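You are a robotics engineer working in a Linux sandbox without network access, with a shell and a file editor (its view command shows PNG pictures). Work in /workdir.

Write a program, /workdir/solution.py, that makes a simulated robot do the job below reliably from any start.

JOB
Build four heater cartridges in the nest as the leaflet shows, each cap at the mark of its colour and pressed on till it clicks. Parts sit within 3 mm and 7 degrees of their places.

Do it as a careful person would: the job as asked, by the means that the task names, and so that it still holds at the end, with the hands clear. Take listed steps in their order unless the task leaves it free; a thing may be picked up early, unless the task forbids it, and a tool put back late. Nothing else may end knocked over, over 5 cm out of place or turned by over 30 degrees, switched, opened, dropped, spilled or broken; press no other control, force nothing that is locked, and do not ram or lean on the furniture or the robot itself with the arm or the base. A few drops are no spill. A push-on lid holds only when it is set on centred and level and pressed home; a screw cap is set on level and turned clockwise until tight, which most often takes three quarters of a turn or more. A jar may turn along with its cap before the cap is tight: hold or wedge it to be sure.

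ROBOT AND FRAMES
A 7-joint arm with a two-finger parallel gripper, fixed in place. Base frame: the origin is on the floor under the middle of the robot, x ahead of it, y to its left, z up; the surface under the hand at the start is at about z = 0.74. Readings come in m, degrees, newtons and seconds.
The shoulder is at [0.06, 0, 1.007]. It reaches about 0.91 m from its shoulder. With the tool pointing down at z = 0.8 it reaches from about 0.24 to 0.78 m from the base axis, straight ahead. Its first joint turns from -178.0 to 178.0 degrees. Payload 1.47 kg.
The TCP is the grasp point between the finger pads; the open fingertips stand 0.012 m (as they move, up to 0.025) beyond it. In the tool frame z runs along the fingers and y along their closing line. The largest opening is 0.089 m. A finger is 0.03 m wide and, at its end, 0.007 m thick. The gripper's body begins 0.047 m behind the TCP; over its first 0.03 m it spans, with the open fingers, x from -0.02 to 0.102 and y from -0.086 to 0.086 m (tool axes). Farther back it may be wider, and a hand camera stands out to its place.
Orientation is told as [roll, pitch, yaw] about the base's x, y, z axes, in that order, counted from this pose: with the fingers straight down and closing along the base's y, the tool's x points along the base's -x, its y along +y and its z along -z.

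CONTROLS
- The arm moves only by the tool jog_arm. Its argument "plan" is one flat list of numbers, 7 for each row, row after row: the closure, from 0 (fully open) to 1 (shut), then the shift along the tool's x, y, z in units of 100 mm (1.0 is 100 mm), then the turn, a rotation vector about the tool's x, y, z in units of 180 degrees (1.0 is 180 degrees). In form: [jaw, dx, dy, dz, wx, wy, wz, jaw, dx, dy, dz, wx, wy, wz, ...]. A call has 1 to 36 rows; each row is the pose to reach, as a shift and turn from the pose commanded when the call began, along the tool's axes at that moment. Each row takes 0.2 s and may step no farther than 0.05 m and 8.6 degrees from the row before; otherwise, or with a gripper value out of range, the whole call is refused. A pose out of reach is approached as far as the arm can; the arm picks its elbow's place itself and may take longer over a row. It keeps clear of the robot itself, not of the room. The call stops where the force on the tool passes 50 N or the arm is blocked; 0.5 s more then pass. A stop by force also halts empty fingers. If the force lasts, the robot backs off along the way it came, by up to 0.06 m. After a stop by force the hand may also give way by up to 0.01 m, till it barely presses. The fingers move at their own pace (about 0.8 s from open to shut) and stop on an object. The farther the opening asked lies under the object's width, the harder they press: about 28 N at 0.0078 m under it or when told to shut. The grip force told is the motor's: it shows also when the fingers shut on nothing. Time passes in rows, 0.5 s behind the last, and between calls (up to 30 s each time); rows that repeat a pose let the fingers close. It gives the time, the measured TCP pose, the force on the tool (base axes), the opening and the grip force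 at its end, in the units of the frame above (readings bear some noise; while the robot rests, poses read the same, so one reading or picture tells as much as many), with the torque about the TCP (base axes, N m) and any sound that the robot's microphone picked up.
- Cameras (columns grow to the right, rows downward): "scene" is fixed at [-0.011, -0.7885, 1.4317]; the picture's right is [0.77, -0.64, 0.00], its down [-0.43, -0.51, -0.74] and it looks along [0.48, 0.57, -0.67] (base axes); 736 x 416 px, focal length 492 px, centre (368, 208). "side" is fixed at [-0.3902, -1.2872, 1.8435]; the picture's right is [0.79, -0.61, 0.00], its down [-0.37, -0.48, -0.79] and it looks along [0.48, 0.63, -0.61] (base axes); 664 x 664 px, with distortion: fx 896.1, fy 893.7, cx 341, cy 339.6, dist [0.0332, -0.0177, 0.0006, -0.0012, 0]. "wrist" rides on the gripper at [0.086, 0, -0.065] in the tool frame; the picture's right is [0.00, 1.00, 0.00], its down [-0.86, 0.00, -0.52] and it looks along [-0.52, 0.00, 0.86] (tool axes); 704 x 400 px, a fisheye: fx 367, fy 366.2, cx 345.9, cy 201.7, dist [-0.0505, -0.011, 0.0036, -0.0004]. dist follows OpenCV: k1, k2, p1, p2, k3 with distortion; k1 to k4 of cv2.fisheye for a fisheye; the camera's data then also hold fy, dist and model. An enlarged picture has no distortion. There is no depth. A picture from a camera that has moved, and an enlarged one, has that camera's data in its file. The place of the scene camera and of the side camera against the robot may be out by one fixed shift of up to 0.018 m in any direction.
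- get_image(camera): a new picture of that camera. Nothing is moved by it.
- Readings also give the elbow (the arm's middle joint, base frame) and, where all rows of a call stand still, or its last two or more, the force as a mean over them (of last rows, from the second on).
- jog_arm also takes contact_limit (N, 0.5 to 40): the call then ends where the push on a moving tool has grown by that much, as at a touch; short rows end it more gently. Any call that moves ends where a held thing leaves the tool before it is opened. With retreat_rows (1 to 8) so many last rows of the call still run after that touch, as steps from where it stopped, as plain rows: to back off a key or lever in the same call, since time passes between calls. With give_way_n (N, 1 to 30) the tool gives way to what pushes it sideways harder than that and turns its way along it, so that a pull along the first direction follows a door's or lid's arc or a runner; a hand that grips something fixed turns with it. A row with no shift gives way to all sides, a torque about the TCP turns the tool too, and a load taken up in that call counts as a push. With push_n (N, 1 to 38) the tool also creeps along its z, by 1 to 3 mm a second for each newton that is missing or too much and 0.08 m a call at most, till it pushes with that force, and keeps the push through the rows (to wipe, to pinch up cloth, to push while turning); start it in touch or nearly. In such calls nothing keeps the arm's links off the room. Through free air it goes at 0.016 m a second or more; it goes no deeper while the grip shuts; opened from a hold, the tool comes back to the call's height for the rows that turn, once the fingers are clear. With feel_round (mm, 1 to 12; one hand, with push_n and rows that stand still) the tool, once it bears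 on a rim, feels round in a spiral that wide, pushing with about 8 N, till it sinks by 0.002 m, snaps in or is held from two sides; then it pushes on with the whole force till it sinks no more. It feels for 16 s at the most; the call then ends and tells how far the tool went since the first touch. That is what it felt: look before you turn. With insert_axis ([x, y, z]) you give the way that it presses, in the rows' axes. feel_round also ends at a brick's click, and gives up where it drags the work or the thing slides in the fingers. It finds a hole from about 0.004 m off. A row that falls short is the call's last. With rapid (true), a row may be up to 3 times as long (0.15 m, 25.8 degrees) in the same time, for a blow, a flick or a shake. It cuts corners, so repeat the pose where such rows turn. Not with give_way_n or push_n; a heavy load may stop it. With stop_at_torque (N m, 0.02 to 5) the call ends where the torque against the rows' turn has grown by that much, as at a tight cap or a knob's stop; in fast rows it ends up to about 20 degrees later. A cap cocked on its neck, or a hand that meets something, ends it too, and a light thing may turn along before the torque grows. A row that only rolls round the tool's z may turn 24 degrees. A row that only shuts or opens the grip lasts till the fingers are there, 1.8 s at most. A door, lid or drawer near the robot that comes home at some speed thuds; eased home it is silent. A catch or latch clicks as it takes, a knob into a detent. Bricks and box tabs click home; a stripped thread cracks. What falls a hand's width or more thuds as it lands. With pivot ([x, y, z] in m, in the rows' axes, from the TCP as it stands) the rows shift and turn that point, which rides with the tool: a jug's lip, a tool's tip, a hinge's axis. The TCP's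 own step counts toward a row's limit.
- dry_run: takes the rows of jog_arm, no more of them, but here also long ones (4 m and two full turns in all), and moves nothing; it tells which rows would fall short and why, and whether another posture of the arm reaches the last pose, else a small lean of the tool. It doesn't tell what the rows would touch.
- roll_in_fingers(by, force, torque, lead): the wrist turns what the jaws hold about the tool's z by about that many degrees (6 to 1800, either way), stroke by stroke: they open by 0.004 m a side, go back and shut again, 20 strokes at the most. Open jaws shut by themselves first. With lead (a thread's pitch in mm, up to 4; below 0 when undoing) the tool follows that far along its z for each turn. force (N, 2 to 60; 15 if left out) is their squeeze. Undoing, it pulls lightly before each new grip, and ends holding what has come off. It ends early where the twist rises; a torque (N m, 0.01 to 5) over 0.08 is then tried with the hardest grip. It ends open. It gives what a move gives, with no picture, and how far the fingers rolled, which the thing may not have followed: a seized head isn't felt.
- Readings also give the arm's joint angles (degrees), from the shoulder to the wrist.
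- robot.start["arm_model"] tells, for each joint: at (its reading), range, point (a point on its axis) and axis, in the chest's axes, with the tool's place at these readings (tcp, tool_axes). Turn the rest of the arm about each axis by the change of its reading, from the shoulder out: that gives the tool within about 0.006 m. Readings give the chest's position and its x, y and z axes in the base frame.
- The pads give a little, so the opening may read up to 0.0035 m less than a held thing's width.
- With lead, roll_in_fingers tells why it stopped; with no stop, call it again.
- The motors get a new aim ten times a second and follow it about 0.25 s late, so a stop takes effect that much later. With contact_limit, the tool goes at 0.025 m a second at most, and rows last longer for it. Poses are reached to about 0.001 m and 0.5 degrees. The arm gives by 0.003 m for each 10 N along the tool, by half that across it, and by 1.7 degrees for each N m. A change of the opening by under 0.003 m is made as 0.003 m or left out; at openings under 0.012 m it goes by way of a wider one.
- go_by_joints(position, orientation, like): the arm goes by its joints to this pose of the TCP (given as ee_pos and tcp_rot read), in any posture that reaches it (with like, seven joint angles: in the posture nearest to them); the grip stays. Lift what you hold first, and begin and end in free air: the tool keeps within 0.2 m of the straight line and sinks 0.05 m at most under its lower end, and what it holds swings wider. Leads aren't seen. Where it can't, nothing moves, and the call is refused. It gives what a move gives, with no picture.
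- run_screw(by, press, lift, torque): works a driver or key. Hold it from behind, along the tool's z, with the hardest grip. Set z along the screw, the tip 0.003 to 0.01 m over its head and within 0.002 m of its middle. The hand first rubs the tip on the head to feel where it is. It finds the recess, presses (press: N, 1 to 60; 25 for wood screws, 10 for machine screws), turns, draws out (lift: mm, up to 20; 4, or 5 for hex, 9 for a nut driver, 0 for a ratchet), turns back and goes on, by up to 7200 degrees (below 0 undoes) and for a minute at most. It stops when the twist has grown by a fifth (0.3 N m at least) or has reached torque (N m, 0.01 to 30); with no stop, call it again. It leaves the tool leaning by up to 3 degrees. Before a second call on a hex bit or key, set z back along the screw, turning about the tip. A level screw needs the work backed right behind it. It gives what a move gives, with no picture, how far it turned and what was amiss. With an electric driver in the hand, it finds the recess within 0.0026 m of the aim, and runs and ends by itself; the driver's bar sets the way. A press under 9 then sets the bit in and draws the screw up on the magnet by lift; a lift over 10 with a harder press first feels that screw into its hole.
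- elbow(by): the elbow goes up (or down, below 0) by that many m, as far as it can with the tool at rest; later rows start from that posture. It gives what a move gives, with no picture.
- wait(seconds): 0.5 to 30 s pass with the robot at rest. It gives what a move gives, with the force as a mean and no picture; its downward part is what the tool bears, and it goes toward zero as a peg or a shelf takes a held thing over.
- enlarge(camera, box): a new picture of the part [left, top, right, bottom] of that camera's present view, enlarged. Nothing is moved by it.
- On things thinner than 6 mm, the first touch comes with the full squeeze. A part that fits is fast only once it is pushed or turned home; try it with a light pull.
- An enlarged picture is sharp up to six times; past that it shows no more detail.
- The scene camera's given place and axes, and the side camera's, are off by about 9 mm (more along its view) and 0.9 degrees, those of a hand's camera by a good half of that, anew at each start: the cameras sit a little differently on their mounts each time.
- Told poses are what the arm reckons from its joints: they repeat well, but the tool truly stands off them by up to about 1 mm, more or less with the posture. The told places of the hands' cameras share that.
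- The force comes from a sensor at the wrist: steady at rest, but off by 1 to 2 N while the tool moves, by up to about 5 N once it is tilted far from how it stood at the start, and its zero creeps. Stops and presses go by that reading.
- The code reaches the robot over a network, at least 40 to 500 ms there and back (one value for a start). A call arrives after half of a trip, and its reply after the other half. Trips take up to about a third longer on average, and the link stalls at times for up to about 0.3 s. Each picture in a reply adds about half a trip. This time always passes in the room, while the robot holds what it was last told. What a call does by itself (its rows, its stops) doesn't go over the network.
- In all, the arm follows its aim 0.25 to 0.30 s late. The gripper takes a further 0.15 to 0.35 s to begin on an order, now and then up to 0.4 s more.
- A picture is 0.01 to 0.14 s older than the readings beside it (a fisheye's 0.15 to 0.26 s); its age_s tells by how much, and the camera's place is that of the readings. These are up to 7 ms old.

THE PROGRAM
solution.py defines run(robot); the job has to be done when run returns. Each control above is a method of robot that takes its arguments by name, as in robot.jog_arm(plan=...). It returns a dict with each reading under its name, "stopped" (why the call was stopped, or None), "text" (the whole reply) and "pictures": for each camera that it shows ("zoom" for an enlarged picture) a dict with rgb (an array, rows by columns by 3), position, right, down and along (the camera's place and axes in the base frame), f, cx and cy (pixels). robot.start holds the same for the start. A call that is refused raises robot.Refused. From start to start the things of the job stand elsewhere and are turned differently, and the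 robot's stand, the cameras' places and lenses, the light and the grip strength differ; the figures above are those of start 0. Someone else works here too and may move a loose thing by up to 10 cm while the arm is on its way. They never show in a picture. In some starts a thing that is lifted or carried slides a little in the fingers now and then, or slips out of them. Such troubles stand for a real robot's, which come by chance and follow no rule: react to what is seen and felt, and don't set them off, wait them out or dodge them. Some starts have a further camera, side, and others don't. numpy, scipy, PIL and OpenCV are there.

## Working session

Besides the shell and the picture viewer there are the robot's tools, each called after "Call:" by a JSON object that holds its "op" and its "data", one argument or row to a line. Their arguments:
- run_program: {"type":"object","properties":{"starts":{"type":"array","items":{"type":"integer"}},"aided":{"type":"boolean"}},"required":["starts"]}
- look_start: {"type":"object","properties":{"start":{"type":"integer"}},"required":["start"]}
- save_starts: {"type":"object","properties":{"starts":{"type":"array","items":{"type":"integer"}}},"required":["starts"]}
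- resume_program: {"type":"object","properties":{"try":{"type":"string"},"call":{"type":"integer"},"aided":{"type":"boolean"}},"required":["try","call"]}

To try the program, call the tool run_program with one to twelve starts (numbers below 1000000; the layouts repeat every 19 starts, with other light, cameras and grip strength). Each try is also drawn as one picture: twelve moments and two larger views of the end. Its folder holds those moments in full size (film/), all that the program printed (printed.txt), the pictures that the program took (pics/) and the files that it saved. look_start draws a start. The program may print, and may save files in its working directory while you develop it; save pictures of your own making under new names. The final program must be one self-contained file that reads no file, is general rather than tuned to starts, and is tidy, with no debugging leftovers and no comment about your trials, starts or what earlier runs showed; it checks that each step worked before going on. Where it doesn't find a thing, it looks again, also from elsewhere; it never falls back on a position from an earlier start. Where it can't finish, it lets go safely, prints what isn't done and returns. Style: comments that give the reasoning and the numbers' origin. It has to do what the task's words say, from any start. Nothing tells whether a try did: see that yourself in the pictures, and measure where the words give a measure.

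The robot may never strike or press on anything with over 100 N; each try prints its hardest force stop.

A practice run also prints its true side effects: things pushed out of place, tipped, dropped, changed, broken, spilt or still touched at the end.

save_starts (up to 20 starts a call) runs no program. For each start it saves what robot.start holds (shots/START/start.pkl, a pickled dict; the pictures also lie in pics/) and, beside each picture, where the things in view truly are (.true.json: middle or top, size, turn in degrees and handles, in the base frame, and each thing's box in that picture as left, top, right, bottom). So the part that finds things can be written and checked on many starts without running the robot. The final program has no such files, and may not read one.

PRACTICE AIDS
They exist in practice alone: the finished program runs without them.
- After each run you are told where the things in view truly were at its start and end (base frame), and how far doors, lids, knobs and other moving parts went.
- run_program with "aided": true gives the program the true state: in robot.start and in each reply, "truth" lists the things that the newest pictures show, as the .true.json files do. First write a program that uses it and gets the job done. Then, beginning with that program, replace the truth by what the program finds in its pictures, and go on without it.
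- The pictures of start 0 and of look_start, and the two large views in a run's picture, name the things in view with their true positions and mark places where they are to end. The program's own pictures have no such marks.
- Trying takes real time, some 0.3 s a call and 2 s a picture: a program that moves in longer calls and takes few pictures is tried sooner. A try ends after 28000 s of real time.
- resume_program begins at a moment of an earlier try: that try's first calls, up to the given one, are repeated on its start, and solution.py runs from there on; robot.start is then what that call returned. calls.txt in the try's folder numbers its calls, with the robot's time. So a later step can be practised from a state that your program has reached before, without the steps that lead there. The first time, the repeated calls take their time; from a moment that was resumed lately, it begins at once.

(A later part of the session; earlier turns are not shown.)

```bash
cd /workdir && ls -la . dev runs && cat dev/p1_parts.py dev/p2_arm.py dev/p3_view.py
```

```text
.:
total 48
drwxr-xr-x  7 agent agent 4096 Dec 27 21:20 .
drwxr-xr-x 22 root  root  4096 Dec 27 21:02 ..
drwxr-xr-x  2 agent agent 4096 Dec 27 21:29 dev
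-rw-r--r--  1 agent agent  788 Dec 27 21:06 mont.py
drwxr-xr-x  2 agent agent 4096 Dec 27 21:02 pics
drwxr-xr-x  9 agent agent 4096 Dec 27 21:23 runs
-rw-r--r--  1 agent agent  366 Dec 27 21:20 sh.py
drwxr-xr-x 40 agent agent 4096 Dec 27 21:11 shots
-rw-r--r--  1 agent agent 6784 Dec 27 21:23 solution.py
drwxr-xr-x  3 agent agent 4096 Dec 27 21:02 start0

dev:
total 80
drwxr-xr-x 2 agent agent  4096 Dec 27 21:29 .
drwxr-xr-x 7 agent agent  4096 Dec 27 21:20 ..
-rw-r--r-- 1 agent agent  4695 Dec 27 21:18 base0.py
-rw-r--r-- 1 agent agent  2892 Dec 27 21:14 cal0.py
-rw-r--r-- 1 agent agent   505 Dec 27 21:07 e1.py
-rw-r--r-- 1 agent agent  1236 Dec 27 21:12 e2.py
-rw-r--r-- 1 agent agent  2695 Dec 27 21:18 e3.py
-rw-r--r-- 1 agent agent  2609 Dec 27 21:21 e4.py
-rw-r--r-- 1 agent agent  2089 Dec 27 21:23 e5.py
-rw-r--r-- 1 agent agent  2940 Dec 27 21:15 geo.py
-rw-r--r-- 1 agent agent   598 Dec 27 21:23 geo2.py
-rw-r--r-- 1 agent agent   788 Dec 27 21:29 mont.py
-rw-r--r-- 1 agent agent  3522 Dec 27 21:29 p1_parts.py
-rw-r--r-- 1 agent agent   962 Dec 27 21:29 p2_arm.py
-rw-r--r-- 1 agent agent 10486 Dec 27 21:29 p3_view.py
-rw-r--r-- 1 agent agent  2392 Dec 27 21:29 t1.py
-rw-r--r-- 1 agent agent  2885 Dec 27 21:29 t2.py

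runs:
total 36
drwxr-xr-x 9 agent agent 4096 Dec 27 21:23 .
drwxr-xr-x 7 agent agent 4096 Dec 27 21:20 ..
drwxr-xr-x 4 agent agent 4096 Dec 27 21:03 001_start0
drwxr-xr-x 4 agent agent 4096 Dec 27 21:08 003_start0
drwxr-xr-x 4 agent agent 4096 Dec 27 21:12 005_start0
drwxr-xr-x 4 agent agent 4096 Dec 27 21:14 006_start0
drwxr-xr-x 4 agent agent 4096 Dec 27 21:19 007_start0
drwxr-xr-x 4 agent agent 4096 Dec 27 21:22 008_start0
drwxr-xr-x 4 agent agent 4096 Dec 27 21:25 009_start0
"""Builds four heater cartridges in the nest, in the leaflet's order: shells,
wicks, heater units, brass contacts, caps.

All seeing is done with the wrist camera. It is first calibrated on the nest's
colour marks; after that every part is found by fitting its known outline to
the edges in a picture: where it lies, again in the fingers, and once more in
its place. Lengths are in m and angles in degrees unless a name says otherwise.
"""
from dataclasses import dataclass

import cv2
import numpy as np
from scipy import ndimage
from scipy.optimize import least_squares
from scipy.spatial.transform import Rotation

MM = 0.001
X, Y, UP = np.eye(3)

# ---------------------------------------------------------------------------
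# The things of the job. Sizes were measured in calibrated, enlarged pictures.
# ---------------------------------------------------------------------------
NEST_HEIGHT = 30 * MM          # the nest's top over the bench
MARK_RISE = 0.6 * MM           # the colour marks are stuck on top of that
MARK_AREA = 33 * MM * 15 * MM
PITCH = 57.8 * MM              # from bore to bore
BORE_BEHIND_MARK = 30 * MM
NEST_HALF_LENGTH = 120 * MM
NEST_FRONT, NEST_BACK = -42 * MM, 30 * MM      # its long sides, from the bores
TRAY_FLOOR = 4 * MM
HUES = {"red": 0, "yellow": 23, "green": 65, "blue": 112}    # OpenCV's 0..180


@dataclass(frozen=True)
class Shape:
    """A turned part. Its sizes are in mm along the axis, from its lower end.

    rings: (place, radius) of each circular edge; barrels: (from, to, radius) of
    each cylinder; mark: the place on the axis that stands for its position;
    seat: how high that place is over the nest's top once the part is built in.
    """
    name: str
    rings: tuple
    barrels: tuple
    mark: float
    seat: float

    @property
    def below(self):
        """From the mark down to the lower end."""
        return self.mark * MM

    @property
    def radius(self):
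        return max(barrel[2] for barrel in self.barrels) * MM


SHELL = Shape("shell", ((62, 14.5), (62, 13.5), (0, 14.5)), ((0, 62, 14.5),), 62, 38)
WICK = Shape("wick", ((44, 11.1), (43, 12.2), (44, 5.2), (42.6, 3.8), (0, 12.2)),
             ((0, 43, 12.2),), 44, 22)
UNIT = Shape("unit", ((61.7, 11.7), (60.9, 12.5), (53.8, 12.5), (11, 3.25)),
             ((3, 11, 1.6), (11, 42, 3.25), (53.8, 60.9, 12.5), (61.7, 82.3, 0.9)), 57.3, 36.6)
CONTACT = Shape("contact", ((12, 5.45), (11, 6.4), (12, 1.25), (2, 10), (0, 10)),
                ((0, 2, 10), (2, 11, 6.4)), 12, 53)
CAP = Shape("cap", ((16, 15.4), (14.8, 16.7), (16, 7.2), (0, 16.7)), ((0, 14.8, 16.7),), 16, 47)


class Trouble(Exception):
    """A step did not work out; the message says what was seen or felt."""


def unit_vector(v):
    return v / np.maximum(np.linalg.norm(v, axis=-1, keepdims=True), 1e-12)


def turn(axis, degrees):
    return Rotation.from_rotvec(unit_vector(np.asarray(axis, float)) * np.radians(degrees)).as_matrix()


def heading(degrees, rise=0.0):
    """The direction with this azimuth and elevation."""
    a, e = np.radians(degrees), np.radians(rise)
    return np.array([np.cos(a) * np.cos(e), np.sin(a) * np.cos(e), np.sin(e)])


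def azimuth(v):
    return np.degrees(np.arctan2(v[1], v[0]))


def angle_between(a, b):
    return np.degrees(np.arccos(np.clip(unit_vector(a) @ unit_vector(b), -1, 1)))


def at_height(p, z):
    return np.array([p[0], p[1], z])


def apart(a, b):
    """Distance as seen from above."""
    return np.linalg.norm((np.asarray(a) - b)[..., :2], axis=-1)


# ---------------------------------------------------------------------------
# The arm and its gripper
# ---------------------------------------------------------------------------
FULL_OPENING = 89 * MM
FINGER_HALF_WIDTH = 15 * MM


def fingertip(gap):
    """How far the fingertips stand beyond the TCP: they swing on 55 mm links
    (fitted to touches of the bench at five openings)."""
    return 25.1 * MM - 55 * MM + np.sqrt((55 * MM) ** 2 - (gap / 2 - 9.5 * MM) ** 2)


def finger_boxes(gap):
    """Corners, in the tool frame, of each finger's 7 mm blade and the thicker part behind it."""
    tip, boxes = fingertip(gap), []
    for thickness, front, back in ((7 * MM, 0, 22 * MM), (16 * MM, 22 * MM, 75 * MM)):
        for inner in (gap / 2, -gap / 2 - thickness):
            boxes.append((np.array([-FINGER_HALF_WIDTH, inner, tip - back]),
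                          np.array([FINGER_HALF_WIDTH, inner + thickness, tip - front])))
    return boxes


# ---------------------------------------------------------------------------
# Pictures, and the fit of a part's outline to their edges
# ---------------------------------------------------------------------------
# The wrist camera's told mount in the tool frame (columns: right, down, along).
CAMERA_AT = np.array([0.0863, 0.0, -0.0649])
CAMERA_AXES = np.array([[0, 1, 0], [-0.8557, 0, -0.5176], [-0.5176, 0, 0.8557]]).T


class View:
    """A wrist picture, with the camera's place corrected by the calibration."""

    def __init__(self, picture, mount_error, gap):
        self.picture, self.rgb, self.gap = picture, picture.get("rgb"), gap
        told = np.array([picture["right"], picture["down"], picture["along"]]).T
        self.tool_R = Rotation.from_matrix(told @ CAMERA_AXES.T).as_matrix()
        self.tool_p = np.array(picture["position"]) - self.tool_R @ CAMERA_AT
        self.edge_maps = {}
        self.correct(mount_error)

    def correct(self, mount_error):
        self.eye = self.tool_p + self.tool_R @ (CAMERA_AT + mount_error[:3])
        self.axes = self.tool_R @ Rotation.from_rotvec(mount_error[3:]).as_matrix() @ CAMERA_AXES

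    def project(self, points):
        """Columns and rows of points, with pixel centres at whole numbers."""
        pic = self.picture
        x, y, z = np.moveaxis((points - self.eye) @ self.axes, -1, 0)
        if pic.get("model") == "fisheye":
            r = np.hypot(x, y) + 1e-12
            t = np.arctan2(r, z)
            scale = t * np.polyval([*pic["dist"][::-1], 1], np.minimum(t, 1.3) ** 2) / r
        else:
            scale = 1 / np.maximum(z, 1e-3)
        return np.stack([pic["cx"] - 0.5 + pic["f"] * scale * x,
                         pic["cy"] - 0.5 + pic.get("fy", pic["f"]) * scale * y], -1)

    def pixels_per_m(self, point):
        across = unit_vector(np.cross(point - self.eye, self.axes[:, 1])) * MM
        return np.linalg.norm(self.project(point + across) - self.project(point)) / MM

    def sample(self, points, image=None):
        """The picture's values where the points (rows by columns by 3) show."""
        uv = self.project(points).astype(np.float32)
        return cv2.remap(self.rgb if image is None else image, uv[..., 0], uv[..., 1], cv2.INTER_LINEAR)

    def shows(self, points):
        """Whether points lie in the picture and are not behind a finger."""
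        uv = self.project(points)
        rows, columns = self.rgb.shape[:2]
        seen = np.all((uv > 2) & (uv < [columns - 3, rows - 3]), axis=-1)
        # The fisheye's image circle ends about 60 degrees off its axis.
        seen &= unit_vector(points - self.eye) @ self.axes[:, 2] > np.cos(np.radians(57))
        start = (self.eye - self.tool_p) @ self.tool_R
        ray = (points - self.eye) @ self.tool_R + 1e-12
        for low, high in finger_boxes(self.gap):
            a, b = (low - start) / ray, (high - start) / ray
            enter, leave = np.minimum(a, b).max(-1), np.maximum(a, b).min(-1)
            seen &= ~((enter < leave) & (enter < 1) & (leave > 0))
        return seen

    def edges(self, blur):
        """Edge directions as (cos, sin) of the doubled angle, spread over blur pixels.

        Thinned edges count alike whatever their contrast, so that light and
        shadow don't matter; clutter of mixed directions sums to nothing.
        """
        if "thin" not in self.edge_maps:
            # The square root lifts what lies in the hand's shadow.
            image = cv2.GaussianBlur(np.sqrt(self.rgb.astype(np.float32) + 4), (0, 0), 1.0)
            gx, gy = (cv2.Sobel(image, cv2.CV_32F, *order) for order in ((1, 0), (0, 1)))
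            xx, yy, xy = (gx * gx).sum(2), (gy * gy).sum(2), (gx * gy).sum(2)
            direction = np.dstack([xx - yy, 2 * xy])
            strength = np.sqrt(np.linalg.norm(direction, axis=2))
            normal = 0.5 * np.arctan2(2 * xy, xx - yy)
            rows, columns = np.indices(strength.shape, np.float32)
            ridge = np.ones(strength.shape, bool)
            for side in (-1, 1):
                ridge &= strength >= cv2.remap(strength, columns + side * np.cos(normal),
                                               rows + side * np.sin(normal), cv2.INTER_LINEAR)
            grain = np.median(strength) + 0.02
            weight = ridge * np.clip((strength / grain - 2) / 4, 0, 1)
            self.edge_maps["thin"] = (unit_vector(direction) * weight[..., None]).astype(np.float32)
        step = max(0, round(2 * np.log2(blur)))
        if step not in self.edge_maps:
            sigma = 2 ** (step / 2)
            self.edge_maps[step] = cv2.GaussianBlur(self.edge_maps["thin"], (0, 0), sigma) * (2.5 * sigma)
        return self.edge_maps[step]


class Outline:
    """The edges that a shape shows in one view when it is near a given pose."""

    def __init__(self, shape, view, p, axis, spacing):
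        self.view = view
        frame = self.frames(p[None], axis[None])[0]
        eye = frame @ (view.eye - p) / MM + [0, 0, shape.mark]
        points, tangents = [], []
        for place, radius in shape.rings:
            a = np.linspace(0, 2 * np.pi, max(12, int(2 * np.pi * radius * MM / spacing)), endpoint=False)
            points.append(np.c_[radius * np.cos(a), radius * np.sin(a), 0 * a + place])
            tangents.append(np.c_[-np.sin(a), np.cos(a), 0 * a])
        for low, high, radius in shape.barrels:
            if eye[0] > 1.5 * radius:
                cos = radius / eye[0]
                length = (high - low) * MM * eye[0] / np.linalg.norm(eye - [0, 0, high])
                s = np.linspace(low, high, int(length / spacing) + 3)[1:-1]
                for sin in (np.sqrt(1 - cos ** 2), -np.sqrt(1 - cos ** 2)):
                    points.append(np.c_[0 * s + radius * cos, 0 * s + radius * sin, s])
                    tangents.append(np.tile(UP, (len(s), 1)))
        points, tangents = np.vstack(points), np.vstack(tangents)
        open_to_view = ~self.hidden(shape, points, eye)
        local = (points[open_to_view] - [0, 0, shape.mark]) * MM
        world = p + local @ frame
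        seen = view.shows(world)
        self.share = seen.mean()
        self.local = local[seen]
        along = view.project(world[seen] + 0.1 * MM * tangents[open_to_view][seen] @ frame) \
            - view.project(world[seen])
        doubled = 2 * np.arctan2(along[:, 1], along[:, 0]) + np.pi
        self.normals = np.c_[np.cos(doubled), np.sin(doubled)].astype(np.float32)
        self.scale = view.pixels_per_m(p)

    @staticmethod
    def hidden(shape, points, eye):
        """Whether the part's own barrels stand between these points and the eye."""
        ray = eye - points
        ray[:, 2] += 1e-9
        nearest = -(points[:, :2] * ray[:, :2]).sum(1) / ((ray[:, :2] ** 2).sum(1) + 1e-9)
        hidden = np.zeros(len(points), bool)
        for low, high, radius in shape.barrels:
            # Shrunk a little, so that a barrel doesn't hide the edges on its own skin.
            ends = (np.array([[low + 0.5], [high - 0.5]]) - points[:, 2]) / ray[:, 2]
            first, last = np.maximum(ends.min(0), 0), ends.max(0)
            t = np.clip(nearest, first, np.maximum(first, last))
            off_axis = np.linalg.norm(points[:, :2] + t[:, None] * ray[:, :2], axis=1)
            hidden |= (first < last) & (off_axis < radius - 0.2)
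        return hidden

    def frames(self, p, axis):
        """Rows: toward the eye, sideways, along the axis."""
        side = unit_vector(np.cross(axis, self.view.eye - p + 1e-9))
        return np.stack([np.cross(side, axis), side, axis], 1)

    def match(self, p, axis, blur):
        """For each pose, the share of the outline that lies on an edge running its way."""
        if self.share < 0.35:
            return np.zeros(len(p))
        points = p[:, None] + self.local @ self.frames(p, axis)
        found = self.view.sample(points, self.view.edges(blur * self.scale))
        return np.clip((found * self.normals).sum(2), -0.3, 1).mean(1)


@dataclass
class Pose:
    """Where a part's mark is, which way its top points, and how well that fits."""
    p: np.ndarray
    axis: np.ndarray
    fit: float = 0.0


def refine(shape, views, pose, shifts, tips=(), reach=1.5 * MM):
    """The best pose near this one, free to shift along and to tip toward the given directions.

    A random search that narrows from reach down to the picture's sharpness.
    """
    random = np.random.default_rng(0)
    p, axis = pose.p, pose.axis
    lever = max(shape.below / 2, shape.radius)
    moves = np.array([np.r_[d, 0, 0, 0] for d in shifts] + [np.r_[0, 0, 0, d] / lever for d in tips])
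    spread = np.eye(len(moves)) * reach ** 2
    for blur in np.geomspace(max(reach / 2, 0.15 * MM), 0.12 * MM, 4):
        outlines = [Outline(shape, view, p, axis, max(2 * blur, 0.8 * MM)) for view in views]
        for _ in range(4):
            draws = random.multivariate_normal(np.zeros(len(moves)), spread, 60 * len(moves))
            draws[0] = 0
            steps = draws @ moves
            ps, axes = p + steps[:, :3], unit_vector(axis + steps[:, 3:])
            scores = np.mean([outline.match(ps, axes, blur) for outline in outlines], axis=0)
            best = np.argsort(-scores)[:len(draws) // 10]
            p, axis = ps[best[:4]].mean(0), unit_vector(axes[best[:4]].mean(0))
            spread = 0.3 * spread + 0.7 * (draws[best].T @ draws[best]) / len(best) \
                + np.eye(len(moves)) * (blur / 8) ** 2
    fits = [outline.match(p[None], axis[None], 0.2 * MM)[0] for outline in outlines]
    return Pose(p, axis, float(np.mean(fits)))


def search(shape, view, guesses, shifts, reach, step=1.0 * MM, keep=3):
    """The few best poses on a grid of shifts round each guess, for refine to start from."""
    ticks = np.arange(-int(reach / step), int(reach / step) + 1) * step
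    grid = np.stack(np.meshgrid(*[ticks] * len(shifts)), -1).reshape(-1, len(shifts))
    grid = grid[np.linalg.norm(grid, axis=1) <= reach * 1.01] @ np.array(shifts)
    found = []
    for guess in guesses:
        outline = Outline(shape, view, guess.p, guess.axis, 2.5 * step)
        scores = outline.match(guess.p + grid, np.tile(guess.axis, (len(grid), 1)), 0.6 * step)
        for _ in range(keep):
            i = np.argmax(scores)
            found.append(Pose(guess.p + grid[i], guess.axis, scores[i]))
            scores[np.linalg.norm(grid - grid[i], axis=1) < 2.5 * step] = -1
    return sorted(found, key=lambda pose: -pose.fit)[:keep]
```

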